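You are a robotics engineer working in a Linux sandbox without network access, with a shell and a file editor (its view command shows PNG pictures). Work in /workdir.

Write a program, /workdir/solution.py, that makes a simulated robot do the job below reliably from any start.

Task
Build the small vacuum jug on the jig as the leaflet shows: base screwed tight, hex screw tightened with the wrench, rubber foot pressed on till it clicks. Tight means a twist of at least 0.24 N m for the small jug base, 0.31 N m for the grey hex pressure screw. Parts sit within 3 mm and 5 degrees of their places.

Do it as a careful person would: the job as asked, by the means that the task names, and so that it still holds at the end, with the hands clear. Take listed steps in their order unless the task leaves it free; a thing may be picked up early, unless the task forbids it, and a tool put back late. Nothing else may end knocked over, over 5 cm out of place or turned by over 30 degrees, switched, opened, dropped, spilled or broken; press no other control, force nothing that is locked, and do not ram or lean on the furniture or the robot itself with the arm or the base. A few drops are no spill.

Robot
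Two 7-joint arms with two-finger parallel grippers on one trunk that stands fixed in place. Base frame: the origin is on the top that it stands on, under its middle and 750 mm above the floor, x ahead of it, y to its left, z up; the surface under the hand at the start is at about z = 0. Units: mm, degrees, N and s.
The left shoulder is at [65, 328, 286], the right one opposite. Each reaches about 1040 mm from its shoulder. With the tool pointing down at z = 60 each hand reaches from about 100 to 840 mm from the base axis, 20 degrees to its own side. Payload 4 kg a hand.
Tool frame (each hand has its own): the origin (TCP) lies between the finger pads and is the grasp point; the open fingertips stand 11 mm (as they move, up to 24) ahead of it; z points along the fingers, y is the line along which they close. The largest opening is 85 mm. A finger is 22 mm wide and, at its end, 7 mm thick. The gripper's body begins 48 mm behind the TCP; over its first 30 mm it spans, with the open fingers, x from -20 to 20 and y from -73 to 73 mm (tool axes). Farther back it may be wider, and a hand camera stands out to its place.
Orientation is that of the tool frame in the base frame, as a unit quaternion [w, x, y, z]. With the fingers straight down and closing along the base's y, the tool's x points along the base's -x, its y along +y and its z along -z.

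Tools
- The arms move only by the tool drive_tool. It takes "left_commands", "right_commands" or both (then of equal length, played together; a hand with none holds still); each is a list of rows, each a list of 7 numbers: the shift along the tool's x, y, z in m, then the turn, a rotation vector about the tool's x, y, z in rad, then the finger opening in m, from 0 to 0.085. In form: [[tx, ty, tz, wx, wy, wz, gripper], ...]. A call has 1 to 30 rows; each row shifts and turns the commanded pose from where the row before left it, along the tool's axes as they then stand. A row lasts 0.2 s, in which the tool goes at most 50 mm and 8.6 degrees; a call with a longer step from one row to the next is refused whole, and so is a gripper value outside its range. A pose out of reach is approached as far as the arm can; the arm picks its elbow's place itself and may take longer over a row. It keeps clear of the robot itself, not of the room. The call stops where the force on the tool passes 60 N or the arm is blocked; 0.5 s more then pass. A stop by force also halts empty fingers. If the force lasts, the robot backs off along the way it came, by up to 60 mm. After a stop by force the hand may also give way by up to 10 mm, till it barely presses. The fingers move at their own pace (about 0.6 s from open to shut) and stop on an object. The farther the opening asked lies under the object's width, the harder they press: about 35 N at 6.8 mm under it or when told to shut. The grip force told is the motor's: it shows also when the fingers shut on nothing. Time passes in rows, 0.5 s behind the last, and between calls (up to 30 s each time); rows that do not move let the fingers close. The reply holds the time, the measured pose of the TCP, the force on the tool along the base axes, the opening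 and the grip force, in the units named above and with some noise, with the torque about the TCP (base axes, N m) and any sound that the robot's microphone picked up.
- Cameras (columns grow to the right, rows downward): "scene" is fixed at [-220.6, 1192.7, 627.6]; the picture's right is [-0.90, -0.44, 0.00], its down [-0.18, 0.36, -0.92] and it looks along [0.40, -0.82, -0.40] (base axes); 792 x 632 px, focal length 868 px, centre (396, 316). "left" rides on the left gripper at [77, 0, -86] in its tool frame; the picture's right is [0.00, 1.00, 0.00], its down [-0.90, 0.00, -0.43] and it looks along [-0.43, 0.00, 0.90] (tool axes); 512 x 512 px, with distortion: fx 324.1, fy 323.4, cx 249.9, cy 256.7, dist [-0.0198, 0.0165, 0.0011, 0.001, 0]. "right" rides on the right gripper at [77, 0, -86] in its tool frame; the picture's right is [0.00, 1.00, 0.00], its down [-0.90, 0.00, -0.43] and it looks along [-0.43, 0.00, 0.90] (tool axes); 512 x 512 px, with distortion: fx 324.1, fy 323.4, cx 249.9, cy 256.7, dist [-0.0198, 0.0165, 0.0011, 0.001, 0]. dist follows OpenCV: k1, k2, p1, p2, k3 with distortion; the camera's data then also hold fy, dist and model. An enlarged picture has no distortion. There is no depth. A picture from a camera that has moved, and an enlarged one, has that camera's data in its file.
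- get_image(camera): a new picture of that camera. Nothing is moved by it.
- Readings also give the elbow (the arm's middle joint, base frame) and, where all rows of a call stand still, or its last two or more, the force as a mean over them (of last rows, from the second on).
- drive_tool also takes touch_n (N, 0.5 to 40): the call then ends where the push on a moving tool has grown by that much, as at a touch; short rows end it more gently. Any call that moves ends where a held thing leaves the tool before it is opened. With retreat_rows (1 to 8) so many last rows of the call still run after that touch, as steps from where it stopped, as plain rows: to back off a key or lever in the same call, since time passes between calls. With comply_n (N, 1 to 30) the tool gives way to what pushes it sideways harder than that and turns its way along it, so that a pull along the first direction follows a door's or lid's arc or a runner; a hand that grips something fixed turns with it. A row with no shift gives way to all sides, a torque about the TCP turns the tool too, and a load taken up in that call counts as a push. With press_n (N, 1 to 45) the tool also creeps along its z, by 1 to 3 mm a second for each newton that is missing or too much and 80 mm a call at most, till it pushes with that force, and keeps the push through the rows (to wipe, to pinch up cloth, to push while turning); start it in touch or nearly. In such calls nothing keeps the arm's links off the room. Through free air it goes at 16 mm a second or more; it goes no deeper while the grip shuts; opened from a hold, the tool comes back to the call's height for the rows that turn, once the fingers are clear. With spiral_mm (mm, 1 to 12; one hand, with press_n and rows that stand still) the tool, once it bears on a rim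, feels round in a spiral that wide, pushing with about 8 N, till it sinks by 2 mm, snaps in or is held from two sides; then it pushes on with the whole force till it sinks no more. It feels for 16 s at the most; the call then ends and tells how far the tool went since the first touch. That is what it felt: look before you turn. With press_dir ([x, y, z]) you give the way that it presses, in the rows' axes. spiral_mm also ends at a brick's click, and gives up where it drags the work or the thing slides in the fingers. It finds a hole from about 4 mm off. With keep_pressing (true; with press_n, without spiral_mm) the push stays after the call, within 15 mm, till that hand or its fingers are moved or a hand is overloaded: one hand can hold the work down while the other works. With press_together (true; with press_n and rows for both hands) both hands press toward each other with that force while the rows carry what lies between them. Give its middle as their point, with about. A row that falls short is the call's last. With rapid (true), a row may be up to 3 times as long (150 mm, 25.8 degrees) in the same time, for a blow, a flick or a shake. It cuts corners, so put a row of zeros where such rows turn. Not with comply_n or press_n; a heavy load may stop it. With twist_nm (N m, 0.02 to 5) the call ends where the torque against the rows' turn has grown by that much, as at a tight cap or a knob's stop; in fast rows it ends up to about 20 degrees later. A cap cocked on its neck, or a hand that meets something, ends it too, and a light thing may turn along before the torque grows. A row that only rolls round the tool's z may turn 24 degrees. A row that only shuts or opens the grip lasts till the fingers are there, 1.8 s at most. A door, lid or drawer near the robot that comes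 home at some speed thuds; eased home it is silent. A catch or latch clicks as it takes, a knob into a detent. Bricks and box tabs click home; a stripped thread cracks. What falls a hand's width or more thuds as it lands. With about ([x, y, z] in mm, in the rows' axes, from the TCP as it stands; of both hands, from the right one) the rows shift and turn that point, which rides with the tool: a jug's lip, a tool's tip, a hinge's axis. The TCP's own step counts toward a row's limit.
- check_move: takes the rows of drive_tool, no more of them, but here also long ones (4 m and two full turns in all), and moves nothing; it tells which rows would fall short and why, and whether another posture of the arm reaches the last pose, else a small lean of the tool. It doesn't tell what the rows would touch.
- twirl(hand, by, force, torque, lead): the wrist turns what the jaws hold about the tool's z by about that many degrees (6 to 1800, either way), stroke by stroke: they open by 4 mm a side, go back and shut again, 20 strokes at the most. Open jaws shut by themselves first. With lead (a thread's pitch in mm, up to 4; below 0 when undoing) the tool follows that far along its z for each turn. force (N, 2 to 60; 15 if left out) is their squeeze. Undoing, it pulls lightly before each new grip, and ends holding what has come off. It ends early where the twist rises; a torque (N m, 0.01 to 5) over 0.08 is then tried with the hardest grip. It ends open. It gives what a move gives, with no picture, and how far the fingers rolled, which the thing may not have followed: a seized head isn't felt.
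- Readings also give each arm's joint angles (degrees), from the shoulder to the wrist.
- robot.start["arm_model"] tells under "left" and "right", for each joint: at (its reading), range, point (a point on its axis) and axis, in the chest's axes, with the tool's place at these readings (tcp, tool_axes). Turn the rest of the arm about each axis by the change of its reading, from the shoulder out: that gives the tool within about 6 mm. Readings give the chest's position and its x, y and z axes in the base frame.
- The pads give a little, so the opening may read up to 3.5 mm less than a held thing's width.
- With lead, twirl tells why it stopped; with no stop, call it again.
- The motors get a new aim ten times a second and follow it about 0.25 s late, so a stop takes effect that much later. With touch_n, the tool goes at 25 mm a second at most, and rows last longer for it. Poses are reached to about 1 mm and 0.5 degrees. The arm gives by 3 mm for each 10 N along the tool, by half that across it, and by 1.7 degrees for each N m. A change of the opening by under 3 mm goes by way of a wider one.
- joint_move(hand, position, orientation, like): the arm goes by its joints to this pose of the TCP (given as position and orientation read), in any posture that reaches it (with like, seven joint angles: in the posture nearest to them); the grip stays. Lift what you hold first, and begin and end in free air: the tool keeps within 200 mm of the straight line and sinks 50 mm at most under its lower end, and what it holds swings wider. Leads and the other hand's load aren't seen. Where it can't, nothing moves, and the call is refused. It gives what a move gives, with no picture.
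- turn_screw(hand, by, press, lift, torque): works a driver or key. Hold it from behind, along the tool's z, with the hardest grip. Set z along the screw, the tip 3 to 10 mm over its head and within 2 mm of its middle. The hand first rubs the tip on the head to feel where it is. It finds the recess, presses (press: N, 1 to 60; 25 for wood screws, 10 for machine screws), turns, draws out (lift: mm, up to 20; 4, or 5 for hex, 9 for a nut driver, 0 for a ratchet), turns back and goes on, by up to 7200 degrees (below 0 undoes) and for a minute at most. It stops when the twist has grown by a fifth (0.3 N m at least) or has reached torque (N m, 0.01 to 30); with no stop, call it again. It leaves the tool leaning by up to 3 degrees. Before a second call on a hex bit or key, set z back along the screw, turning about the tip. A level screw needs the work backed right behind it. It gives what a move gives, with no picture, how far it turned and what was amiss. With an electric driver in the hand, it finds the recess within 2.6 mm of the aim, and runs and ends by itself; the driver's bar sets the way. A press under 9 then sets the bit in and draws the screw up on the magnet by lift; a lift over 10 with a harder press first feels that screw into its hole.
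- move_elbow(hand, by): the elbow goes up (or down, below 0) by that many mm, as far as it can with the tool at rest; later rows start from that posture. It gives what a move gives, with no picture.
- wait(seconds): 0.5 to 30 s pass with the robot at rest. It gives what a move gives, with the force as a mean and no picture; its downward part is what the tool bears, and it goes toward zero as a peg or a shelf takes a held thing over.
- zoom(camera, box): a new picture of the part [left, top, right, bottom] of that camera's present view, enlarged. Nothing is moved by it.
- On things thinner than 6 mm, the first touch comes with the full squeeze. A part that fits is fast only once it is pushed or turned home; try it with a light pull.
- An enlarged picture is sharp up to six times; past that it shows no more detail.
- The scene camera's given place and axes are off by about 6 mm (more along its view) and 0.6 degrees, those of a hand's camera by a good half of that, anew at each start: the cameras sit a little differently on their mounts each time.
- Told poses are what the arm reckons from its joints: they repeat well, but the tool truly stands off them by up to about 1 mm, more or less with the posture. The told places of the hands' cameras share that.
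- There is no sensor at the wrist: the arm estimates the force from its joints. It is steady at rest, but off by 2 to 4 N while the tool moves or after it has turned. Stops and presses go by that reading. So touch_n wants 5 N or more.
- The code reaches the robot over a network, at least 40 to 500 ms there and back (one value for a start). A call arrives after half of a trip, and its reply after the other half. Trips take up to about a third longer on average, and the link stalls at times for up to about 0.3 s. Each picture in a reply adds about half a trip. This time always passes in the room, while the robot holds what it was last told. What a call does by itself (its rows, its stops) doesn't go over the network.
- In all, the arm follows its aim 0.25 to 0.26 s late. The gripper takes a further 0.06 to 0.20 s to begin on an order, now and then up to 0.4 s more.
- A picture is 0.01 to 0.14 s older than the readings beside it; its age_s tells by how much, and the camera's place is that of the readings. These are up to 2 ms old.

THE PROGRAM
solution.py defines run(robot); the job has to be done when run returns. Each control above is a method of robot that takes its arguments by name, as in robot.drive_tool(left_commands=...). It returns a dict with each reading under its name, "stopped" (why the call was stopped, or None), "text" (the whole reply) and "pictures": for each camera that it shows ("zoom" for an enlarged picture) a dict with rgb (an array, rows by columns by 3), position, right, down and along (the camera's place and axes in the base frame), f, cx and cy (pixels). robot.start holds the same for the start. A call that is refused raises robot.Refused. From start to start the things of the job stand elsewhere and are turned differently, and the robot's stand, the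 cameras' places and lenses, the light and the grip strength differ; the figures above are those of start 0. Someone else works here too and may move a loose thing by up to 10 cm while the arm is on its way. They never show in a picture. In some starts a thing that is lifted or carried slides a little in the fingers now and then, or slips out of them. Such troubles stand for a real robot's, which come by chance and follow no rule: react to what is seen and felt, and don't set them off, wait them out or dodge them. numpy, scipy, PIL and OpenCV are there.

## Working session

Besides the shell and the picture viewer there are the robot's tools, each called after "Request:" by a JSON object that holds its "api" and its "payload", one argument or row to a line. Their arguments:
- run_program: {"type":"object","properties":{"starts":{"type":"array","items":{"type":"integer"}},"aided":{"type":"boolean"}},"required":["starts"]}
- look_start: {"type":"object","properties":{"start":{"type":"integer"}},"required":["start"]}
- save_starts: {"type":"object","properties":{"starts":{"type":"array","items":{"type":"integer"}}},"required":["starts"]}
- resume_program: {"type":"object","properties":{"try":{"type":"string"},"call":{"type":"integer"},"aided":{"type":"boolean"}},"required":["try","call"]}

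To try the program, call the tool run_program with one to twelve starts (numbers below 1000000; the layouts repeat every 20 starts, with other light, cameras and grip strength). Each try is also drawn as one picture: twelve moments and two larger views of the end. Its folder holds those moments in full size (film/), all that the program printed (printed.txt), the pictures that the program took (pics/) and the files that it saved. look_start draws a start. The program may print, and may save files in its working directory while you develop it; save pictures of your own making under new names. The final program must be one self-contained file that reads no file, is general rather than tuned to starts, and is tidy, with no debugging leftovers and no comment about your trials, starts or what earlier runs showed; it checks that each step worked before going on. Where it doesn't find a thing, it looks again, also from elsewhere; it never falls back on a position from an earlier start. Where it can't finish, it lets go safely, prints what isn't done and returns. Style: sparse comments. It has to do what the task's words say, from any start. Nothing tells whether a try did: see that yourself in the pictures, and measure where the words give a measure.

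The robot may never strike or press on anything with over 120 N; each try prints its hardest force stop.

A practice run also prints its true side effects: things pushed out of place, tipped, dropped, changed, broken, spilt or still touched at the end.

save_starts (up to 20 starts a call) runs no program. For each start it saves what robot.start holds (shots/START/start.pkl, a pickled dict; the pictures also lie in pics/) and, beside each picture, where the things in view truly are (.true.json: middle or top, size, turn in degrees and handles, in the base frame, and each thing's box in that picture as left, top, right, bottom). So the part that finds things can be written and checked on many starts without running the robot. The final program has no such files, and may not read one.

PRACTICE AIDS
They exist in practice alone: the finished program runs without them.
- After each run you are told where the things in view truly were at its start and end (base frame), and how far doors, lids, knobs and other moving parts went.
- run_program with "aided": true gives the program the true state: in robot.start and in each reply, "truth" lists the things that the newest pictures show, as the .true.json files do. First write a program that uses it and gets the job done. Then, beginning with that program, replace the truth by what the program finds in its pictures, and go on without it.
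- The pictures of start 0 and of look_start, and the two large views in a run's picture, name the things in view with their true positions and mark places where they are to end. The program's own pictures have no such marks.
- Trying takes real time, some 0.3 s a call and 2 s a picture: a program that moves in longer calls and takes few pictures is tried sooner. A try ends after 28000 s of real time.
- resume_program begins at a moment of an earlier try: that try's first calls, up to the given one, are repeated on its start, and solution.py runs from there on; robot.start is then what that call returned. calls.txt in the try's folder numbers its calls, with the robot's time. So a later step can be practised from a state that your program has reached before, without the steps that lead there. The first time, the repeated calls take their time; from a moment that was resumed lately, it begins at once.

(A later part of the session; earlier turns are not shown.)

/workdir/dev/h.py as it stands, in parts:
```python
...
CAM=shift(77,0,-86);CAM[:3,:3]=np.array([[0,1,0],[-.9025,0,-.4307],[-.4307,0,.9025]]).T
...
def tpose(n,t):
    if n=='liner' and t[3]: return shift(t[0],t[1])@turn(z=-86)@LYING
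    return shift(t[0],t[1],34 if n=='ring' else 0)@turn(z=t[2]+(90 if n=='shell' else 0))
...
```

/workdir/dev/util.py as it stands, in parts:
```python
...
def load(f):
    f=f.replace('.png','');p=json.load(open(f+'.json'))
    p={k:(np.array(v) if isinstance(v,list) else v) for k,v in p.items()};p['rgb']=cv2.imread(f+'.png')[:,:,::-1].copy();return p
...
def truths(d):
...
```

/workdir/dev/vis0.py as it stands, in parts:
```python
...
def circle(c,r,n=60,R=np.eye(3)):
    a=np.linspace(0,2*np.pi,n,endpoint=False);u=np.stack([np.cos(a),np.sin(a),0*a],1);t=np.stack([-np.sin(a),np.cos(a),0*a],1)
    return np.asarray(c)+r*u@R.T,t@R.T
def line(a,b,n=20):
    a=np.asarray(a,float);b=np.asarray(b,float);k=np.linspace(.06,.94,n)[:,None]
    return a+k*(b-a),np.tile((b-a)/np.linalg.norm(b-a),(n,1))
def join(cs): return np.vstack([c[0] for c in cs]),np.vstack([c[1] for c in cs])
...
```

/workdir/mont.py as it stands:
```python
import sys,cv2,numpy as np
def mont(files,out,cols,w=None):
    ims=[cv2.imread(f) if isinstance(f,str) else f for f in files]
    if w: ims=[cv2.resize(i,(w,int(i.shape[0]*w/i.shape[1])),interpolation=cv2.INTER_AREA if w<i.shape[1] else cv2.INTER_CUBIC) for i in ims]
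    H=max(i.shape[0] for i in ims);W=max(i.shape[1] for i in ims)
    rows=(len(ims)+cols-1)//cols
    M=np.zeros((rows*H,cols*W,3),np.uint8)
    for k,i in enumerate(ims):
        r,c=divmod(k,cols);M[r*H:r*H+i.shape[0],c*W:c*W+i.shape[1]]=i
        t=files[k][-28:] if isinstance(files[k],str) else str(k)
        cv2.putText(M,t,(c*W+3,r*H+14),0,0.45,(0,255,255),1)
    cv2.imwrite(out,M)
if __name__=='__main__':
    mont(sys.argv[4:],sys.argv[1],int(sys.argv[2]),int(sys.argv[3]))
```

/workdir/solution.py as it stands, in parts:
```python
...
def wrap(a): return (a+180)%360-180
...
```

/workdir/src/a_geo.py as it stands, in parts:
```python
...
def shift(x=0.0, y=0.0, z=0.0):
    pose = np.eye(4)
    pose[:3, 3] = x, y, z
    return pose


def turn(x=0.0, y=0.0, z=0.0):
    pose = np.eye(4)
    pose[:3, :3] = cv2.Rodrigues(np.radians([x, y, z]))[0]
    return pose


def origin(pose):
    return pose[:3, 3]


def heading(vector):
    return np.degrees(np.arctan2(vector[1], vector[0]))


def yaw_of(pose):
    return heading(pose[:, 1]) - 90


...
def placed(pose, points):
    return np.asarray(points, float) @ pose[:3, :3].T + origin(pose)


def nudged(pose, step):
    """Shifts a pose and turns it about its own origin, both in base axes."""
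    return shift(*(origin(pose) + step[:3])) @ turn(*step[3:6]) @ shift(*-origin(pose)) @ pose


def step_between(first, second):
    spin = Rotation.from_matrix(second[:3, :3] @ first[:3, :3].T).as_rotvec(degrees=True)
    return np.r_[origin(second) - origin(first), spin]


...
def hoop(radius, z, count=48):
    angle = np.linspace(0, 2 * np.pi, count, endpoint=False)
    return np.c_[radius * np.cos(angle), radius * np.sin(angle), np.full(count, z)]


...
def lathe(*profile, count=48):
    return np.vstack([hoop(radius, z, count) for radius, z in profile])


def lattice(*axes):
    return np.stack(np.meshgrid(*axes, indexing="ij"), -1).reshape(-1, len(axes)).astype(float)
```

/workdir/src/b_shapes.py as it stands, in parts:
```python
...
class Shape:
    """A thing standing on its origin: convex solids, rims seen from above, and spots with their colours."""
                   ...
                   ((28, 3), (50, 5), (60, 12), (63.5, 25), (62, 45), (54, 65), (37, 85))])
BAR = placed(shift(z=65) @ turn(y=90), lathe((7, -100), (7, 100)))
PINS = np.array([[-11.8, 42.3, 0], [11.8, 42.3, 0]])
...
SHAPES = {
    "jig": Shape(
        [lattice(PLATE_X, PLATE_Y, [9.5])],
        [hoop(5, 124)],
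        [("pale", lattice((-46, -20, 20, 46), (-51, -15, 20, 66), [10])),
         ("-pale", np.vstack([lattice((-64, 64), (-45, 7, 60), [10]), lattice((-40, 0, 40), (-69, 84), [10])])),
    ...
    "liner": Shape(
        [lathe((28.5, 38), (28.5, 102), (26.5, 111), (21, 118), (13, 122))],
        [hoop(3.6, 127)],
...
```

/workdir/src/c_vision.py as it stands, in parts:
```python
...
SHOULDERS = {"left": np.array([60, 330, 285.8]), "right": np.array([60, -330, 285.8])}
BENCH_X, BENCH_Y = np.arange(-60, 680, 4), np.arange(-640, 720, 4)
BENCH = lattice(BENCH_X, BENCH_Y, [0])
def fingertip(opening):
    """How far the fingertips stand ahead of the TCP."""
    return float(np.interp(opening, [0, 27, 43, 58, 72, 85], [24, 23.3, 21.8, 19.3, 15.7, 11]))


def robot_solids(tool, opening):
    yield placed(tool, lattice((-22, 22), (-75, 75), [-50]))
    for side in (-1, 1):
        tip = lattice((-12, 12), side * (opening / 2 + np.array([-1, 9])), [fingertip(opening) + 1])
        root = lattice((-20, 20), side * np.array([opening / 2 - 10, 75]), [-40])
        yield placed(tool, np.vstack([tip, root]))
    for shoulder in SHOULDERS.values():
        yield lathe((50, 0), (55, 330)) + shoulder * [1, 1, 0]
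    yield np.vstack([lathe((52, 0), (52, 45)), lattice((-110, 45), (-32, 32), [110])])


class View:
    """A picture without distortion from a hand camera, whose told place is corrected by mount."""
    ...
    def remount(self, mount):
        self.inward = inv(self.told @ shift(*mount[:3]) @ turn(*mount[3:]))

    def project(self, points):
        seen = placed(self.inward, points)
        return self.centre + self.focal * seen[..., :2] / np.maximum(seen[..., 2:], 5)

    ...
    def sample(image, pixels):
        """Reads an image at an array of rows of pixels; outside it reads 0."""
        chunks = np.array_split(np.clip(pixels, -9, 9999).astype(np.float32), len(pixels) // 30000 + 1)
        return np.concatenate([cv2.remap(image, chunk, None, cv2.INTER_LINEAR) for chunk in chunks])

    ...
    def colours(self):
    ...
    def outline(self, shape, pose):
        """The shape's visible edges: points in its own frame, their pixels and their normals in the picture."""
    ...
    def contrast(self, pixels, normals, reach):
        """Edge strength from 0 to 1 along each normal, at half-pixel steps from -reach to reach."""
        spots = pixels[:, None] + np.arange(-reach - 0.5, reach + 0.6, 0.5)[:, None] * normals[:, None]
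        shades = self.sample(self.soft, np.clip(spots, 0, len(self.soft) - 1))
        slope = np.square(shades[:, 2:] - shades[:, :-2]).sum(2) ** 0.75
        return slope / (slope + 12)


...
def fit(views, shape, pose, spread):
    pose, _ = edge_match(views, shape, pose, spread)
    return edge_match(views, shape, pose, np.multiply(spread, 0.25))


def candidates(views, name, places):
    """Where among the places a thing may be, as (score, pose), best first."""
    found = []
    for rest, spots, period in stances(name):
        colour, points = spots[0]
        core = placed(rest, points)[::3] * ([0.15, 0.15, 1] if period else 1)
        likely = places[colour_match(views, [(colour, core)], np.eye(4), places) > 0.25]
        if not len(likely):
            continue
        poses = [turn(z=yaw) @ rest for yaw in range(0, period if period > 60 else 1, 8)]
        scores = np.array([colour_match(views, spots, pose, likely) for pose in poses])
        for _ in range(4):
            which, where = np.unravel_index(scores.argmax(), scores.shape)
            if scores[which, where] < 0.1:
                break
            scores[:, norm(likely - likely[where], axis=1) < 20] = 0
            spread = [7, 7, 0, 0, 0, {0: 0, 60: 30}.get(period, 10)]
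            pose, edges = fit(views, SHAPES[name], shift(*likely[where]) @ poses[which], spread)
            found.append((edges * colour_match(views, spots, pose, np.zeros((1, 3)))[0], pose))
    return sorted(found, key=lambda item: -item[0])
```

View /workdir/v/a.png

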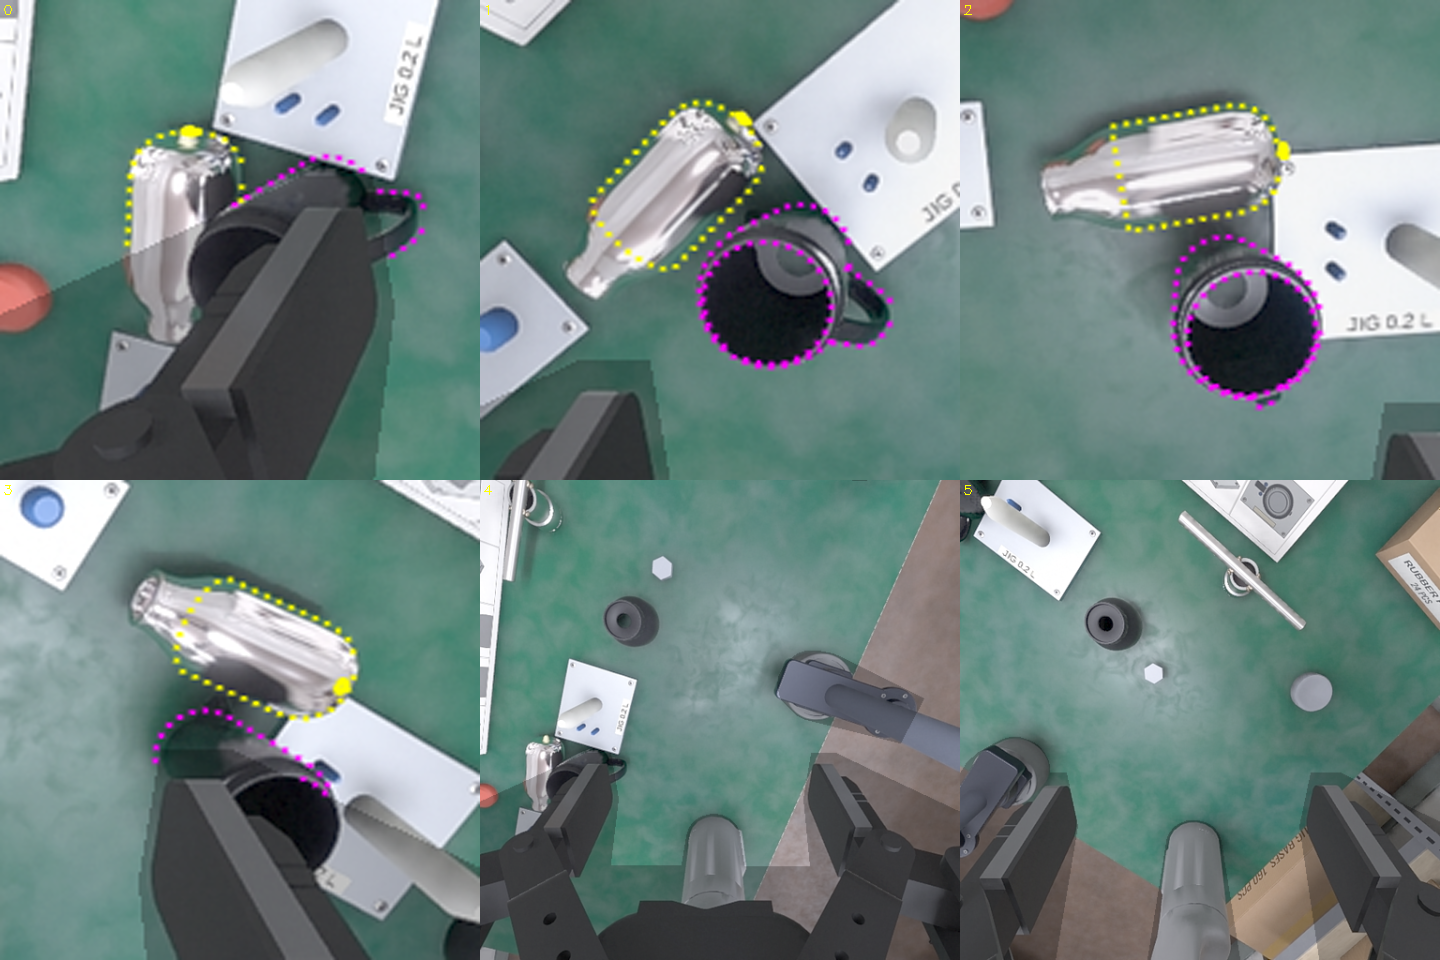

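```bash
cd /workdir && python3 - <<'E'
import re
p='src/c_vision.py';s=open(p).read()
s=s.replace("lattice((-22, 22), (-75, 75), [-50])","np.vstack([lattice((-22, 22), (-75, 75), [-58])])").replace("np.vstack([lattice((-22, 22), (-75, 75), [-58])])","lattice((-40, 22), (-75, 75), [-58])")
s=s.replace("root = lattice((-20, 20), side * np.array([opening / 2 - 10, 75]), [-40])","root = lattice((-13, 13), side * (opening / 2 + np.array([-4, 16])), [-52])")
s=s.replace("lattice((-110, 45), (-32, 32), [110])","lattice((-115, 68), (-30, 30), [105])")
s+='''def calibrate(views, jig):
    """Solves a camera's mounting error together with the jig's pose."""
    plate = Shape(SHAPES["jig"].solids, [], [])

    def state(values):
        for view in views:
            view.remount(values[:6])
        return nudged(jig, [*values[6:8], 0, 0, 0, values[8]])

    def misses(values):
        pose = state(values)
        off = [((view.project(placed(pose, points)) - edges) * normals).sum(1) for view, points, edges, normals in marks]
        return np.concatenate(off + [values[:6] * [0.3, 0.3, 0.2, 3, 3, 3]])

    values = np.zeros(9)
    for shape, reach in ((plate, 30), (plate, 10), (SHAPES["jig"], 5), (SHAPES["jig"], 2)):
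        pose, marks = state(values), []
        for view in views:
            points, pixels, normals = view.outline(shape, pose)
            offsets = view.contrast(pixels, normals, reach).argmax(1) / 2 - reach
            marks.append((view, points, pixels + offsets[:, None] * normals, normals))
        values = least_squares(misses, values, loss="cauchy", f_scale=max(0.7, reach / 4), max_nfev=30).x
    return values[:6], state(values)


def clutter(views):
    """Points as high as whatever covers the bench may be, judged by their distance from bare bench."""
    cells = lattice(BENCH_X[::3], BENCH_Y[::3], [0])
    seen, bare = np.zeros((2, len(cells)), bool)
    for view in views:
        pixels = view.project(cells)[:, None]
        shown = view.sample(view.clear, pixels)[:, 0] > 0.9
        seen |= shown
        bare |= shown & (view.sample(view.colours["bench"], pixels)[:, 0] > 0.5)
    covered = (~bare).reshape(len(BENCH_X[::3]), -1).astype(np.uint8)
    cells[:, 2] = np.minimum(24 * cv2.distanceTransform(covered, cv2.DIST_L2, 5).ravel() - 12, 270)
    return cells[seen & ~bare]


'''
s=s.replace('''            spread = [7, 7, 0, 0, 0, {0: 0, 60: 30}.get(period, 10)]
            pose, edges = fit(views, SHAPES[name], shift(*likely[where]) @ poses[which], spread)
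''','''            pose, edges = refit(views, name, shift(*likely[where]) @ poses[which], 7)
''')
s=s.replace('''def candidates(''','''def refit(views, name, pose, reach):
    """Fits a resting thing anew, trying the turns that its colours leave in doubt."""
    turns = {"screw": range(-30, 30, 15), "shell": range(0, 360, 15)}.get(name, [0])
    spread = [reach, reach, 0, 0, 0, 9 if SHAPES[name].period or pose[2, 2] < 0.5 else 0]
    if len(turns) > 1:
        pose, _ = edge_match(views, SHAPES[name], pose, [reach, reach, 0, 0, 0, 0])
        spread[:2] = 2, 2
    pose, _ = max((edge_match(views, SHAPES[name], pose @ turn(z=yaw), spread) for yaw in turns), key=lambda m: m[1])
    return edge_match(views, SHAPES[name], pose, np.multiply(spread, 0.25))


def candidates(''')
open(p,'w').write(s)
p='src/b_shapes.py';s=open(p).read()
s=s.replace("[lathe((28.5, 38), (28.5, 102), (26.5, 111), (21, 118), (13, 122))],","[lathe((17, 14), (26, 32), (28.5, 42), (28.5, 102), (26.5, 111), (21, 118), (13, 122)),\n         lathe((16, 0), (16, 14))],")
s=s.replace("lathe((7, -100), (7, 100))","lathe(*[(7, z) for z in range(-100, 101, 10)], count=24)")
open(p,'w').write(s)
E
cat > src/d_arm.py <<'E'
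# Arms

UPPER_ARM, FOREARM, HAND = 420.8, 314.4, 309.7
WIDE_OPEN = 85
CAMERA = shift(77, 0, -86) @ turn(y=-25.5) @ turn(z=90)
ROBOT = np.vstack([hoop(62, 900) + shoulder * [1, 1, 0] for shoulder in SHOULDERS.values()]
                  + [hoop(52, 45), lattice(range(-115, 70, 10), (-30, 0, 30), [110])]
                  + [hoop(22, z, 12) + [10 - 0.23 * z, 0, 0] for z in range(150, 800, 50)])


class Trouble(Exception):
    """A step did not work out and may be tried again."""


class Lost(Trouble):
    """The held thing has left the fingers."""


def pointing(yaw, lean=0.0):
    """The tool turned downward; a positive lean lowers its camera's side."""
    return turn(z=yaw) @ turn(y=180 - lean)


def clearance(tool, opening, obstacles):
    """The gap between the hand, taken as spheres, and obstacle points that each stand for a column."""
    tip, half = fingertip(opening), opening / 2
    finger = np.array([[-6, half + 3, tip - 5, 5], [6, half + 3, tip - 5, 5], [0, half + 4, tip - 24, 12],
                       [0, half + 12, tip - 48, 17], [0, 32 + half / 2, -63, 21]])
    body = np.array([[0, 0, -80, 27], [0, 0, -115, 46], [0, 0, -170, 48], [0, 0, -235, 50], [0, 0, -HAND, 65],
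                     [78, 0, -98, 26], [60, 0, -160, 40]])
    spheres = np.vstack([finger, finger * [1, -1, 1, 1], body])
    centres = placed(tool, spheres[:, :3])
    apart = centres[:, None] - obstacles
    apart[..., 2] = np.maximum(apart[..., 2], 0)
    over_bench = centres[-len(body):, 2] - body[:, 3]
    return min((norm(apart, axis=2).min(1) - spheres[:, 3]).min(), over_bench.min())


class Arm:
    def __init__(self, robot, side):
        self.robot, self.side = robot, side
        self.shoulder = SHOULDERS[side]
        self.outward = 1 if side == "left" else -1
        self.lens = robot.start["pictures"][side]
        self.mount = np.zeros(6)
        self.jig = None
        self.jaws = WIDE_OPEN
        self.load_width = None
        self.heard = ""
        self.note(robot.start)

    def note(self, reply):
        self.tool = shift(*reply[f"{self.side}_position"])
        self.tool[:3, :3] = Rotation.from_quat(np.roll(reply[f"{self.side}_orientation"], -1)).as_matrix()
        self.opening = reply[f"{self.side}_opening"]
        self.twist = reply[f"{self.side}_moment"][2]
        self.joints = reply[f"{self.side}_joint angles"]
        self.heard += "".join(line for line in reply["text"].splitlines() if line.startswith("heard"))

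    def facing(self, point):
        """The tool's yaw over a point at which the wrist is in the middle of its roll."""
        return heading(point - self.shoulder) + 180

    def posture(self, tool):
        wrist = placed(tool, [0, 0, -HAND]) - self.shoulder
        bend = np.arccos(np.clip((wrist @ wrist - UPPER_ARM ** 2 - FOREARM ** 2) / (2 * UPPER_ARM * FOREARM), -1, 1))
        rise = np.arctan2(norm(wrist[:2]), wrist[2]) - np.arctan2(np.sin(bend), UPPER_ARM / FOREARM + np.cos(bend))
        rise, bend = np.degrees([rise, bend])
        rest = inv(turn(z=heading(wrist)) @ turn(y=rise + bend)) @ tool @ turn(z=180)
        swivel, pitch, roll = Rotation.from_matrix(rest[:3, :3]).as_euler("ZYZ", degrees=True)
        return [-self.outward * heading(wrist), rise, 0.0, bend, self.outward * swivel, pitch, self.outward * roll]

    def polar(self, tool):
        """The wrist's bearing and distance from the shoulder, and the tool's height, roll and lean."""
        wrist = placed(tool, [0, 0, -HAND]) - self.shoulder
        roll = wrap(yaw_of(tool) - heading(wrist) - 180)
        return np.array([heading(wrist), norm(wrist[:2]), tool[2, 3], roll, -np.degrees(np.arcsin(tool[2, 0]))])

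    def from_polar(self, bearing, distance, height, roll=0.0, lean=0.0):
        tool = pointing(bearing + 180 + roll, lean)
        x, y, _ = self.shoulder + placed(turn(z=bearing), [distance, 0, 0]) + HAND * tool[:3, 2]
        return shift(x, y, height) @ tool

    def strain(self, tool):
        """How awkward a pose is for the arm; infinite if out of its reach."""
        bearing, distance, _, roll, lean = self.polar(tool)
        _, _, _, bend, swivel, pitch, _ = self.posture(tool)
        if not (28 < bend < 141 and pitch < 112 and abs(swivel) < 110 and abs(roll) < 130
                and distance > 130 and abs(bearing) < 115):
            return np.inf
        return ((distance - 380) / 150) ** 2 + (roll / 80) ** 4 + abs(lean) / 8

    def drive(self, path, pace=40.0, spin=8.0, **options):
        """Goes through the poses, by at most pace and spin a row; tells whether something stopped it."""
        rows, at = [], self.tool
        for goal in path:
            step = step_between(at, goal)
            count = int(max(norm(step[:3]) / pace, norm(step[3:]) / spin)) + 1
            for _ in range(count):
                row = step_between(np.eye(4), inv(at) @ nudged(at, step / count))
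                rows.append(np.r_[row[:3] / 1000, np.radians(row[3:]), self.jaws / 1000].tolist())
                at = nudged(at, step / count)
        for first in range(0, len(rows), 30):
            reply = self.robot.drive_tool(**{f"{self.side}_commands": rows[first:first + 30]}, **options)
            self.note(reply)
            if self.load_width and self.opening < self.load_width - 6:
                self.load_width = None
                raise Lost("it slipped out of the fingers")
            if reply["stopped"]:
                return True
        return False

    def reach(self, goal, path=(), **options):
        """Like drive, but corrects what is left over and insists on arriving."""
        stopped = self.drive([*path, goal], **options)
        if not stopped and norm(step_between(self.tool, goal)) > 1.5:
            self.drive([goal], **options)
        if norm(step_between(self.tool, goal)) > 4:
            raise Trouble(f"the {self.side} hand did not get where it was sent")

    def rise(self, height, **options):
        if self.tool[2, 3] < height - 2:
            self.drive([shift(z=height - self.tool[2, 3]) @ self.tool], **options)

    def travel(self, goal, height):
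        """Goes up to the height, swings about the shoulder and comes down on the goal."""
        self.rise(height)
        start, end = self.polar(self.tool), self.polar(goal)
        end[2] = max(end[2], height)
        span = abs(end - start)
        count = int(max(np.hypot(span[0] * 9, norm(span[1:3])) / 36, (span[0] + span[3] + span[4]) / 7.5)) + 2
        self.reach(goal, [self.from_polar(*point) for point in np.linspace(start, end, count)[1:]])

    def set_jaws(self, opening):
        self.jaws = float(np.clip(opening, 0, WIDE_OPEN))
        self.note(self.robot.drive_tool(**{f"{self.side}_commands": [[0.0] * 6 + [self.jaws / 1000]]}))

    def close_on(self, width):
        self.set_jaws(width - 10)
        if abs(self.opening - width) > 2.5:
            self.set_jaws(width + 16)
            raise Trouble("the fingers did not close on it")
        self.load_width = width

    def let_go(self):
        width, self.load_width = self.load_width, None
        self.set_jaws(width + 12)

    def steady_twist(self):
        readings = []
        for _ in range(3):
            self.note(self.robot.wait(seconds=0.5))
            readings.append(self.twist)
        return np.mean(readings)

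    def look(self, point=None, radius=None):
        """The camera's whole view, or the part of it around a point."""
        half, middle = 256, np.array([256, 256])
        if point is not None:
            seen = placed(inv(self.tool @ CAMERA), point)
            half = int(np.clip(self.lens["f"] * radius / seen[2], 60, 256))
            middle = self.lens["f"] * seen[:2] / seen[2] + [self.lens["cx"], self.lens["cy"]]
        middle = np.clip(middle, half, 512 - half).astype(int)
        reply = self.robot.zoom(camera=self.side, box=np.r_[middle - half, middle + half].tolist())
        return View(reply["pictures"]["zoom"], self.mount, self.tool, self.opening)

    def lookout(self, bearing, distance=256, height=390):
        return self.from_polar(self.outward * bearing, distance, height, lean=-10)

    def unfold(self):
        """Brings the arm from any high pose to its parking place, elbow up."""
        bearing, distance, _, roll, lean = self.polar(self.tool)
        self.drive([self.from_polar(bearing, min(distance, 340), 400, roll, lean)])
        goal = self.lookout(30)
        quaternion = np.roll(Rotation.from_matrix(goal[:3, :3]).as_quat(), 1)
        try:
            self.note(self.robot.joint_move(hand=self.side, position=origin(goal).tolist(),
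                                            orientation=quaternion.tolist(), like=np.array(self.posture(goal)).tolist()))
        except self.robot.Refused:
            self.travel(goal, 390)

    def park(self):
        if norm(step_between(self.tool, self.lookout(30))) > 10:
            self.travel(self.lookout(30), 280)
            if abs(self.joints[2]) > 25:
                self.unfold()

    def sweep(self, bearings=(-72, -38, -4, 30), **stand):
        self.jaws, views = WIDE_OPEN, []
        for bearing in bearings:
            self.travel(self.lookout(bearing, **stand), 300)
            views.append(self.look())
        return views


E
cat > src/e_job.py <<'E'
# The job

@dataclass
class Part:
    width: float  # between the pads
    hold: float  # of the fingertips over its bottom
    height: float
    radius: float
    entry: float  # of its bottom where it meets the jug
    seat: float  # of its bottom once it is set down
    pitch: float = 0.0
    tight: float = 0.0  # N m


PARTS = {
    "shell": Part(71.5, 79, 106, 64, 124, 10),
    "ring": Part(42.9, -3, 6, 22, 127, 120.5),
    "liner": Part(56.5, 90, 132, 29, 124, 29),
    "cushion": Part(42.9, 2, 15, 22, 161, 152),
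    "base": Part(51.5, 55, 75, 36, 167, 112, pitch=3, tight=0.24),
    "screw": Part(27.3, 12.5, 22, 16, 181, 171, pitch=2),
    "wrench": Part(36.2, 32, 72, 100, 192, 175.5, tight=0.31),
    "foot": Part(58, 2, 22, 29, 189, 174),
}
PECKS = np.vstack([[0, 0, 0], hoop(1.2, 0, 6), placed(turn(z=15), hoop(2.3, 0, 12))])


def grasp(name, pose, yaw, lean=0.0):
    """The tool's pose for holding a part."""
    part = PARTS[name]
    tip = fingertip(part.width)
    if pose[2, 2] < 0.5:
        return shift(*placed(pose, [0, 0, 103 if lean else 70])) @ pointing(yaw, lean) @ shift(z=8 - tip)
    slant = np.sin(np.radians(lean))
    hold = max(part.hold, 1.5 - pose[2, 3]) + 11 * abs(slant) * (1 - abs(slant))
    return shift(*placed(pose, [0, 0, hold])) @ pointing(yaw, lean) @ shift(-11 * slant, 0, -tip)


def grasps(name, pose, upright=True):
    if pose[2, 2] < 0.5:
        choices = [(0, -45), (0, -38)] if upright else [(0, 0), (180, 0)]
    else:
        turns = {"shell": [a + b for a in (-90, 90) for b in range(-40, 41, 10)], "screw": range(0, 360, 60),
                 "wrench": (0, 180)}.get(name, range(0, 360, 15))
        choices = product(turns, (0, 10, 20, -10, -20) if name == "wrench" else (0, 10, 20, 28, 35, -15))
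    return [grasp(name, pose, yaw_of(pose) + yaw, lean) for yaw, lean in choices]


class Job:
    def __init__(self, robot):
        self.arms = [Arm(robot, side) for side in SHOULDERS]
        self.arm = self.arms[0]
        self.things = {}
        self.clutter = np.zeros((0, 3))
        self.skyline = 135
        self.grip = None

    def use(self, arm):
        if arm is not self.arm:
            self.arm.park()
        self.arm = arm
        return arm

    # Finding things

    def survey(self):
        for arm in self.arms:
            arm.unfold()
        sweeps = [self.use(arm).sweep() for arm in self.arms]
        views = sum(sweeps, [])
        if not self.spot("jig", views):
            self.search("jig")
        for arm, sweep in zip(self.arms[::-1], sweeps[::-1]):
            self.measure_jig(self.use(arm))
            for view in sweep:
                view.remount(arm.mount)
        self.clutter = clutter(views)
        for name in ("cushion", "base", "shell", "foot", "screw", "ring", "wrench", "liner"):
            self.spot(name, views)
        for name in set(self.things) - {"ring"}:
            body = cv2.convexHull(self.body(name)[:, :2].astype(np.float32))
            self.clutter = self.clutter[[cv2.pointPolygonTest(body, (x, y), True) < -12 for x, y, _ in self.clutter]]

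    def measure_jig(self, arm):
        post, views = origin(self.things["jig"]), []
        for roll, height, back in ((-110, 300, 30), (-35, 215, 45), (35, 300, 10), (110, 215, 45)):
            arm.travel(shift(*post[:2], height) @ pointing(arm.facing(post) + roll) @ shift(-back), 215)
            views.append(arm.look(post + [0, 0, 30], 105))
        arm.mount, arm.jig = calibrate(views, self.things["jig"])
        self.things["jig"] = arm.jig

    def spot(self, name, views):
        free = np.ones((len(BENCH_X), len(BENCH_Y)), np.uint8)
        taken = [self.body(other) for other in self.things if other != name]
        taken += [point + lattice((-7, 7), (-7, 7), [0]) for point in self.clutter if point[2] > 80]
        for points in taken:
            cells = (points[:, 1::-1] - [BENCH_Y[0], BENCH_X[0]]) / 4
            cv2.fillConvexPoly(free, cv2.convexHull(cells.round().astype(np.int32)), 0)
        found = candidates(views, name, BENCH[free.ravel() > 0])
        if found and found[0][0] > 0.05:
            self.things[name] = found[0][1]
        return name in self.things

    def search(self, name):
        """Looks for a thing around where it was last, then over the whole bench from other places."""
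        last = self.things.pop(name, None)
        if last is not None:
            arm, views = self.arm, []
            away = origin(last) - arm.shoulder
            distance = np.clip(norm(away[:2]), 240, 560)
            arm.jaws = WIDE_OPEN
            for side, roll in ((-90, -30), (0, 0), (90, 30)):
                arm.travel(arm.from_polar(heading(away) + np.degrees(side / distance), distance, 330, roll), 300)
                views.append(arm.look())
            if self.spot(name, views):
                return
        views = []
        for stand in ({"distance": 290}, {"bearings": (-85, -55, -20, 15, 50), "distance": 180, "height": 430}):
            for arm in self.arms:
                views += self.use(arm).sweep(**stand)
            if self.spot(name, views):
                return
        raise Trouble(f"the {name} is nowhere to be seen")

    def sight(self, name, reach=6):
        """Measures a thing from close by; tells whether it is still where it was thought to be."""
        part, pose = PARTS[name], self.things[name]
        view = self.arm.look(placed(pose, [0, 0, 0.7 * part.height]), max(part.radius, 0.5 * part.height) + 15)
        pose, score = refit([view], name, pose, reach)
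        if score > 0.15:
            self.things[name] = pose
        return score > 0.15

    def body(self, name):
        return placed(self.things[name], np.vstack(SHAPES[name].solids + SHAPES[name].rims))

    def obstacles(self, name):
        points = np.vstack([ROBOT, self.clutter] + [self.body(other) for other in self.things if other != name])
        points = points[np.argsort(-points[:, 2])]
        points = points[np.unique((points[:, :2] / 4).round(), axis=0, return_index=True)[1]]
        if name == "ring":
            points = points[norm(points[:, :2] - origin(self.things[name])[:2], axis=1) > 50]
        return points

    # Handling

    def cost(self, arm, name, tool, obstacles):
        part = PARTS[name]
        aloft = shift(z=self.skyline + part.hold + 45 - tool[2, 3]) @ tool
        strain = (arm.strain(tool) + arm.strain(aloft)) / 2
        if strain == np.inf:
            return strain
        near = obstacles[norm(obstacles[:, :2] - origin(tool)[:2], axis=1) < 350]
        return strain + (max(14 - clearance(tool, min(part.width + 14, WIDE_OPEN), near), 0) / 3) ** 2

    def plan(self, name, tools, targets, shunned):
        """Chooses the arm, the part's pose in the tool and the target that are easiest together."""
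        pose, obstacles = self.things[name], self.obstacles(name)
        around_jug = obstacles[norm(obstacles[:, :2] - origin(self.things["jig"])[:2], axis=1) > 70]
        picks = [(self.cost(arm, name, tool, obstacles)
                  + 20 * sum(arm is other and norm(step_between(tool, tried)) < 25 for other, tried in shunned), arm, tool)
                 for arm, tool in product(self.arms, tools)]
        best, choice = np.inf, None
        for cost, arm, tool in sorted(picks, key=lambda pick: pick[0]):
            if cost >= best:
                break
            for target in targets(arm):
                total = cost + self.cost(arm, name, target @ inv(pose) @ tool, around_jug)
                if total < best:
                    best, choice = total, (arm, inv(tool) @ pose, target)
        if choice is None:
            raise Trouble(f"the {name} is out of reach")
        return best, *choice

    def pick(self, name, targets, upright=True):
        """Takes a part from the bench, wherever it has got to; returns the target chosen for it."""
        part, shunned = PARTS[name], []
        for _ in range(8):
            if name not in self.things:
                self.search(name)
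            expected = self.things[name]
            _, arm, self.grip, target = self.plan(name, grasps(name, expected, upright), targets, shunned)
            tool = expected @ inv(self.grip)
            self.use(arm).jaws = WIDE_OPEN
            try:
                arm.travel(shift(z=part.height - part.hold + 45) @ tool, self.skyline + 55)
                if not self.sight(name):
                    self.search(name)
                    continue
                if norm(step_between(expected, self.things[name])) > 7:
                    continue
                tool = self.things[name] @ inv(self.grip)
                arm.jaws = min(part.width + 14, WIDE_OPEN)
                arm.reach(shift(z=part.height - part.hold + 8) @ tool, pace=12)
                arm.reach(tool, pace=5, touch_n=7)
                arm.close_on(part.width)
            except Trouble:
                shunned.append((arm, tool))
                continue
            self.grip = inv(arm.tool) @ self.things[name]
            arm.rise(arm.tool[2, 3] + 20, pace=7)
            return target
        raise Trouble(f"the {name} could not be picked up")

    def check_grip(self, name):
        """Measures how the part sits in the fingers, since it may have slid."""
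        arm, part = self.arm, PARTS[name]
        pose = arm.tool @ self.grip
        view = arm.look(placed(pose, [0, 0, 0.8 * part.height]), part.radius + 20)
        pose, score = fit([view], SHAPES[name], pose, [1, 1, 10, 0, 0, 4 if SHAPES[name].period else 0])

    def carry(self, pose):
        """Brings the held part to a pose, over everything that stands on the bench."""
        arm = self.arm
        hang = max(arm.tool[2, 3] - (arm.tool @ self.grip)[2, 3], (pose @ inv(self.grip))[2, 3] - pose[2, 3])
        arm.travel(pose @ inv(self.grip), self.skyline + 25 + hang)

    def lower(self, name, target, slack=2.5):
        """Feels the held part down onto its seat, trying a little to each side where it catches."""
        arm, part = self.arm, PARTS[name]
        seated = target @ inv(self.grip)
        gap = part.entry - part.seat
        arm.reach(shift(z=gap + 12) @ seated)
        for peck in PECKS:
            goal = shift(*peck) @ seated
            arm.drive([shift(z=gap + 3) @ goal], pace=5)
            if not (gap > 30 and arm.drive([shift(z=25) @ goal], pace=4, touch_n=6)):
                arm.drive([shift(z=-3) @ goal], pace=1.5, touch_n=5)
            gap = arm.tool[2, 3] - seated[2, 3]
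            if gap < slack:
                return
            arm.drive([shift(z=4) @ arm.tool], pace=5)
        raise Trouble(f"the {name} does not go into its place")

    def seats(self, name):
        """The poses in which an arm may set a part on the jig."""
        def targets(arm):
            period = {"shell": 360, "wrench": 60}.get(name, 20)
            yaw = yaw_of(self.things["screw"] if name == "wrench" else arm.jig)
            return [shift(*origin(arm.jig)[:2], PARTS[name].seat) @ turn(z=yaw + k) for k in range(0, 360, period)]
        return targets

    def put_on(self, name, mate=None):
        part = PARTS[name]
        target = self.pick(name, self.seats(name))
        arm = self.arm
        aside = placed(turn(z=yaw_of(target @ inv(self.grip))), [35, 50 if name == "wrench" else 0, 0]) if mate else [0, 0]
        self.carry(shift(*aside[:2], part.entry - part.seat + 30) @ target)
        self.check_grip(name)
        if mate:
            before = self.things[mate]
            self.sight(mate, 3)
            spin = wrap(yaw_of(self.things[mate]) - yaw_of(before), 60)
            target = nudged(target, [*(origin(self.things[mate]) - origin(target))[:2], 0, 0, 0, spin])
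        if name == "ring":
            arm.reach(target @ inv(self.grip), pace=3, touch_n=5)
        else:
            self.lower(name, target)
        self.things[name] = arm.tool @ self.grip
        self.things[name][2, 3] = part.seat
        arm.let_go()
        arm.rise(arm.tool[2, 3] + part.height - part.hold + 40, pace=15)
        if name == "ring":
            self.things[name][2, 3] = 23
        self.sight(name, 3)
        if name != "wrench":
            self.skyline = max(self.skyline, part.seat + part.height)

    def stroke(self, name):
        """Takes a fresh grip and turns a part clockwise; returns the angle and the twist that it ended with."""
        arm, part, pose = self.arm, PARTS[name], self.things[name]
        yaw = arm.facing(origin(pose)) + 115
        spare = (yaw - yaw_of(pose)) % SHAPES[name].period if SHAPES[name].period else 0
        tool = grasp(name, pose, yaw - spare)
        clear = part.height - part.hold + 8
        arm.jaws = part.width + 14
        arm.travel(shift(z=clear) @ tool, tool[2, 3] + clear)
        arm.reach(tool, pace=5, touch_n=7)
        arm.close_on(part.width)
        self.grip = inv(arm.tool) @ pose
        idle, turned, sweep = arm.twist, 0, 230 - spare

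        def wound(angle):
            return nudged(tool, [0, 0, -1.2 - part.pitch * angle / 360 if part.pitch else 0, 0, 0, -angle])

        while turned < sweep - 5 and arm.twist - idle < part.tight + 0.25:
            steps = np.linspace(turned, sweep, int((sweep - turned) / 5) + 2)[1:]
            arm.drive([wound(angle) for angle in steps], twist_nm=0.5)
            turned += max(wrap(yaw_of(wound(turned + 120)) - yaw_of(arm.tool)) + 120, 2)
        self.things[name] = nudged(pose, [0, 0, -part.pitch * turned / 360, 0, 0, -turned])
        loaded = arm.steady_twist()
        arm.let_go()
        return turned, loaded - arm.steady_twist()

    def tighten(self, name):
        for _ in range(9):
            _, twist = self.stroke(name)
            if twist > PARTS[name].tight + 0.1:
                return
        raise Trouble(f"turning the {name} meets no resistance")

    def feel_top(self, name, opening):
        """Rests the fingertips on a part on the jig and returns their height."""
        arm, pose = self.arm, self.things[name]
        top = placed(pose, [0, 0, PARTS[name].height + fingertip(opening)])
        tool = shift(*top) @ pointing(arm.facing(top))
        arm.travel(shift(z=15) @ tool, top[2] + 15)
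        arm.set_jaws(opening)
        arm.drive([shift(z=-8) @ tool], pace=1.5, touch_n=5)
        return arm.tool[2, 3] - fingertip(opening)

    # The leaflet's steps

    def build(self):
        self.survey()
        for name in ("shell", "ring", "liner", "cushion", "base"):
            self.put_on(name)
        self.tighten("base")
        self.things["base"][2, 3] = 106
        self.feel_top("base", 42)
        self.put_on("screw", "base")
        self.stroke("screw")
        home = []
        self.put_on("wrench", "screw")
        self.tighten("wrench")


def run(robot):
    Job(robot).build()
E
cat > dev/shim.py <<'E'


# ---- dev shim
import pickle as _pk, json as _js, traceback as _tb, time as _tm
np.set_printoptions(suppress=True,precision=1,linewidth=200,floatmode='fixed')
_N={'small jug shell':'shell','small seal ring':'ring','small glass liner':'liner','red rubber cushion':'cushion','small jug base':'base','grey hex pressure screw':'screw','grey rubber foot':'foot','bench socket wrench':'wrench'}
class _G: T={};T0={};log=[];zooms=0;recs=[];calls=0;t=0;depth=0;job=None;last=None;notes=[]
def _log(*a): _G.log.append(f"[{_G.calls} {_G.t:.0f}s] "+' '*_G.depth+' '.join(str(x) for x in a))
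def _true(n):
    t=_G.T.get(n)
    return f"T{n[:3]}{[int(c) for c in t['centre']]} y{t['yaw']:.0f} t{t['tilt']} z{t['foot_top_z'][0]:.0f}" if t else ''
def _p(T): return f"{origin(T)} y{yaw_of(T):.1f}"
class _Robot:
    def __init__(s,r): s.r=r;s.start=r.start;s.Refused=r.Refused;s.see(r.start)
    def see(s,rep):
        if 'truth' in rep:
            for t in (rep['truth']['things'] if isinstance(rep['truth'],dict) else rep['truth']):
                _G.T[_N.get(t['name'],t['name'])]=t;_G.T0.setdefault(t['name'],t)
        _G.t=rep.get('time',_G.t)
    def __getattr__(s,n):
        def f(**k):
            _G.calls+=1
            rep=getattr(s.r,n)(**k);s.see(rep);_G.zooms+=n=='zoom'
            known=('position','orientation','wrist_force','moment','opening','grip_force','joint angles','elbow','chest','time:','joints allow','mean force')
            if n!='zoom':
                _G.last=rep
                ex=[l.split('; the commanded')[0][:200].replace('the force on the tool changed by as much as was asked','touch').replace('the torque grew by the amount asked','twist') for l in rep['text'].split('\n') if not any(q in l.split(':')[0]+':' for q in known)]
                if ex and _G.job:
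                    h=_G.job.arm.side;_log('!',ex,rep[h+'_position'],'F',rep[h+'_wrist_force'],'Mz',rep[h+'_moment'][2],'op',rep[h+'_opening'])
            return rep
        return f
def _wrap(cls,name,after=None):
    f=getattr(cls,name)
    def g(s,*a,**k):
        _G.depth+=1
        try: r=f(s,*a,**k)
        except Trouble as e: _G.depth-=1;_log('EXC',name,a[:1] if a and isinstance(a[0],str) else '',repr(e));raise
        _G.depth-=1
        if after: after(s,r,*a,**k)
        return r
    setattr(cls,name,g)
def _rec(kind,s,n,before,after): _G.recs.append(dict(kind=kind,name=n,zoom=_G.zooms-1,mount=s.arm.mount,opening=s.arm.opening,side=s.arm.side,tool=s.arm.tool,before=before,after=after,true=_G.T.get(n)))
_em=edge_match
def edge_match(*a):
    r=_em(*a);_G.fit=r;return r
_sight=Job.sight
def _s(s,n,*a,**k):
    b=s.things[n].copy();r=_sight(s,n,*a,**k);_rec('sight',s,n,b,_G.fit);_log('sight',n,r,f'{_G.fit[1]:.2f}',_p(_G.fit[0]),'d',step_between(b,_G.fit[0])[[0,1,2,5]],_true(n),'z#',_G.zooms-1);return r
Job.sight=_s
_cg=Job.check_grip
def _c(s,n,*a,**k):
    b=s.arm.tool@s.grip;r=_cg(s,n,*a,**k);_rec('hand',s,n,b,_G.fit);d=step_between(b,_G.fit[0]);R=turn(z=-yaw_of(s.arm.tool))[:3,:3]
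    _log('inhand',n,f'{_G.fit[1]:.2f}',_p(b),'d',R@d[:3],R@d[3:],_true(n),'z#',_G.zooms-1);return r
Job.check_grip=_c
_wrap(Job,'measure_jig',lambda s,r,a:_log('jig',a.side,_p(a.jig),a.mount.round(2).tolist()))
_wrap(Job,'spot',lambda s,r,n,*a:_log('spot',n,_p(s.things[n]) if n in s.things else None,[round(float(c[0]),2) for c in _G.cand[:3]],_true(n)))
_wrap(Job,'plan',lambda s,r,n,*a:_log('plan',n,f'{r[0]:.1f}',r[1].side,'pick',r[1].polar(s.things[n]@inv(r[2])),'place',r[1].polar(r[3]@inv(r[2]))))
_wrap(Job,'pick',lambda s,r,n,*a,**k:_log('picked',n,'op',s.arm.opening,'gf',_G.last[s.arm.side+'_grip_force'],np.array(s.arm.joints).round().astype(int)))
_wrap(Job,'lower',lambda s,r,n,*a,**k:_log('lowered',n,_p(s.arm.tool@s.grip),_true(n)))
_wrap(Job,'stroke',lambda s,r,n,*a,**k:_log('stroke',n,np.round(r,2).tolist(),_true(n),_true('screw') if n=='wrench' else ''))
_wrap(Job,'feel_top',lambda s,r,n,*a:_log('top',n,round(r,1),_true(n)))
_wrap(Job,'search',lambda s,r,n,*a:_G.notes.append('search '+n))
for _n in ('reach','close_on','drive'): _wrap(Arm,_n)
_cd=candidates
def candidates(*a):
    _G.cand=_cd(*a);return _G.cand
_ji=Job.__init__
def _init(s,r): _ji(s,r);_G.job=s
Job.__init__=_init
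_run=run
def run(robot):
    t0=_tm.process_time()
    try: _run(_Robot(robot))
    except Exception: _log(_tb.format_exc());print(_tb.format_exc()[-400:])
    open('log.txt','w').write('\n'.join(_G.log)+'\n');_pk.dump(_G.recs,open('recs.pkl','wb'))
    if _G.T0:_js.dump(_G.T0,open('truth.json','w'))
    _js.dump([a.mount.tolist() for a in _G.job.arms],open('mounts.json','w'))
    print('cpu',round(_tm.process_time()-t0),_G.notes)
E
cat > mk.sh <<'E'
#!/bin/bash
cd /workdir; cat src/*.py > solution.py; [ "$1" = final ] || cat dev/shim.py >> solution.py; python3 -m pyflakes solution.py 2>/dev/null | grep -v redefinition; python3 -c "import solution"; wc -l solution.py
E
chmod +x mk.sh; ./mk.sh
```

```text
986 solution.py
```

```bash
cd /workdir && cat > dev/t_plan.py <<'E'
exec(open('/workdir/dev/h.py').read())
class Fake: start=pickle.load(open('shots/0/start.pkl','rb'))
ims=[]
for d in sorted(glob.glob(sys.argv[1])):
    T=truths(d);V=survey(d);j=Job(Fake);t0=time.time()
    j.spot('jig',V)
    for a in j.arms:a.jig=j.things['jig']
    j.clutter=clutter(V)
    for name in ("cushion", "base", "shell", "foot", "screw", "ring", "wrench", "liner"): j.spot(name,V)
    for name in set(j.things) - {"ring"}:
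        body = cv2.convexHull(j.body(name)[:, :2].astype(np.float32))
        j.clutter = j.clutter[[cv2.pointPolygonTest(body, (x, y), True) < -12 for x, y, _ in j.clutter]]
    im=np.zeros((380,680,3),np.uint8)
    for x,y,z in j.obstacles(None): cv2.circle(im,(int((720-y)/2),int((680-x)/2)),2,(int(min(z*2+40,255)),int(min(z,255)),60),-1)
    ims.append(im);o=d[14:]
    for n in PARTS:
        e=step_between(tpose(n,T[n]),j.things[n])
        if norm(e[:3])>3 or (SHAPES[n].period and abs(wrap(e[5],SHAPES[n].period))>4):o+=f' ERR{e.round()}'
        try:
            c,a,g,t=j.plan(n,grasps(n,j.things[n]),j.seats(n),[]);p=a.polar(j.things[n]@inv(g));q=a.polar(t@inv(g))
            o+=f"|{n[:3]} {c:.0f}{a.side[0].upper()} {p[3]:.0f},{p[4]:.0f},{q[3]:.0f} c{clearance(j.things[n]@inv(g),min(85,PARTS[n].width+14),j.obstacles(n)):.0f}"
        except Trouble: o+='|'+n+' NONE'
        j.things[n]=j.seats(n)(a)[0];j.skyline=max(j.skyline,PARTS[n].seat+PARTS[n].height*(n!='wrench'))
    print(o,f'{time.time()-t0:.0f}s',flush=True)
mont(ims,'v/a.png',3,600)
E
python3 dev/t_plan.py 'runs/017_*'; python3 -c "
exec(open('dev/h.py').read());print(CAM-CAMERA)"
```

```text
13|she 1L -62,0,-2 c98|rin 0L 35,0,-7 c20|lin 0L 5,0,8 c91|cus 0R 2,0,1 c43|bas 0L -3,0,-7 c54|scr 0R 17,0,6 c18|wre 0R 37,0,6 c75|foo 9L 107,10,16 c13 20s
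17|she 5R -38,-15,14 c15|rin 1L -7,0,3 c22|lin 2L -5,0,-7 c68|cus 6L -1,20,2 c17|bas 1L 12,0,-2 c14|scr 5R -52,10,48 c23|wre 1L -49,0,-27 c42|foo 2R -8,0,-13 c74 21s
19|she 3L 95,0,-72 c78|rin 1L 29,0,8 c16|lin 5R -51,-15,36 c16|cus 6L -5,20,-54 c32|bas 0R -6,0,-1 c41 ERR[   0.   -1.    0.   -0.   -0. -175.]|scr 0R -44,0,4 c17|wre 1R 69,0,4 c45|foo 2L -4,0,3 c74 23s
2|she 1L 59,0,-52 c61|rin 0L 35,0,-7 c20|lin 3L 0,10,-28 c106|cus 0L 3,0,3 c58|bas 0R 3,0,-9 c41|scr 0R 22,0,6 c28|wre 1R -81,0,6 c107|foo 6L 77,10,24 c16 21s
20|she 1L 46,0,-44 c34|rin 0L 4,0,6 c15|lin 117R 44,-38,-73 c-16|cus 0L -5,0,-4 c48|bas 0L -5,0,-4 c56 ERR[  -0.    0.    0.   -0.   -0. -175.]|scr 0L -12,0,-4 c89|wre 2R 59,0,-0 c31|foo 1R -6,0,-0 c74 18s
3|she 7R -4,-15,31 c51|rin 0L -22,0,6 c15|lin 1R 1,0,9 c65|cus 1R -5,0,-6 c72|bas 0L 1,0,1 c56|scr 6R 20,20,43 c22|wre 1R 62,0,14 c75|foo 2L 22,0,-4 c12 19s
4|she 9L -10,28,86 c26|rin 1L 29,0,8 c16|lin 0R 2,0,-6 c90|cus 0L 3,0,8 c47|bas 0R -33,0,9 c16|scr 6L 85,10,33 c24|wre 2L -11,0,-2 c78|foo 0R -4,0,-6 c74 20s
5|she 2R -80,0,74 c65|rin 0L -22,0,6 c15|lin 0L 6,0,6 c61|cus 0R -5,0,-6 c21|bas 2L 1,0,1 c40|scr 6R 6,20,43 c72|wre 1R 71,0,14 c79|foo 7L -52,20,68 c28 20s
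6|she 3R -71,0,74 c37|rin 0L -22,0,6 c15|lin 1R -6,0,9 c22|cus 0R 5,0,9 c58|bas 1R -5,0,-6 c63|scr 0R -7,0,-6 c49|wre 1R 70,0,14 c107|foo 3R 8,10,-18 c75 23s
7|she 3L -76,0,98 c87|rin 0L 20,0,-2 c19|lin 0L 4,0,-2 c51|cus 1R 1,0,1 c43|bas 1L -5,0,-7 c97|scr 3L -92,0,8 c10|wre 2R 87,0,6 c106|foo 3L -1,0,-7 c53 19s
8|she 1L -22,0,6 c80|rin 0L -7,0,1 c15|lin 6R -93,10,35 c18|cus 1L -1,0,-9 c50|bas 0R -5,0,4 c38 ERR[-1. -0.  0.  0.  0.  4.]|scr 3R -15,10,30 c50|wre 1R 83,0,14 c105|foo 0R 4,0,4 c74 22s
9|she 0L -3,0,-2 c32|rin 0L 9,0,-2 c18|lin 3L -0,10,-6 c67|cus 0L -0,0,-2 c31|bas 6R -77,10,-39 c16|scr 0L 27,0,8 c32|wre 1R 46,0,-3 c60|foo 3L -2,0,-7 c60 22s
[[-0.  0. -0.  0.]
 [ 0. -0.  0.  0.]
 [-0. -0. -0.  0.]
 [ 0.  0.  0.  0.]]
```

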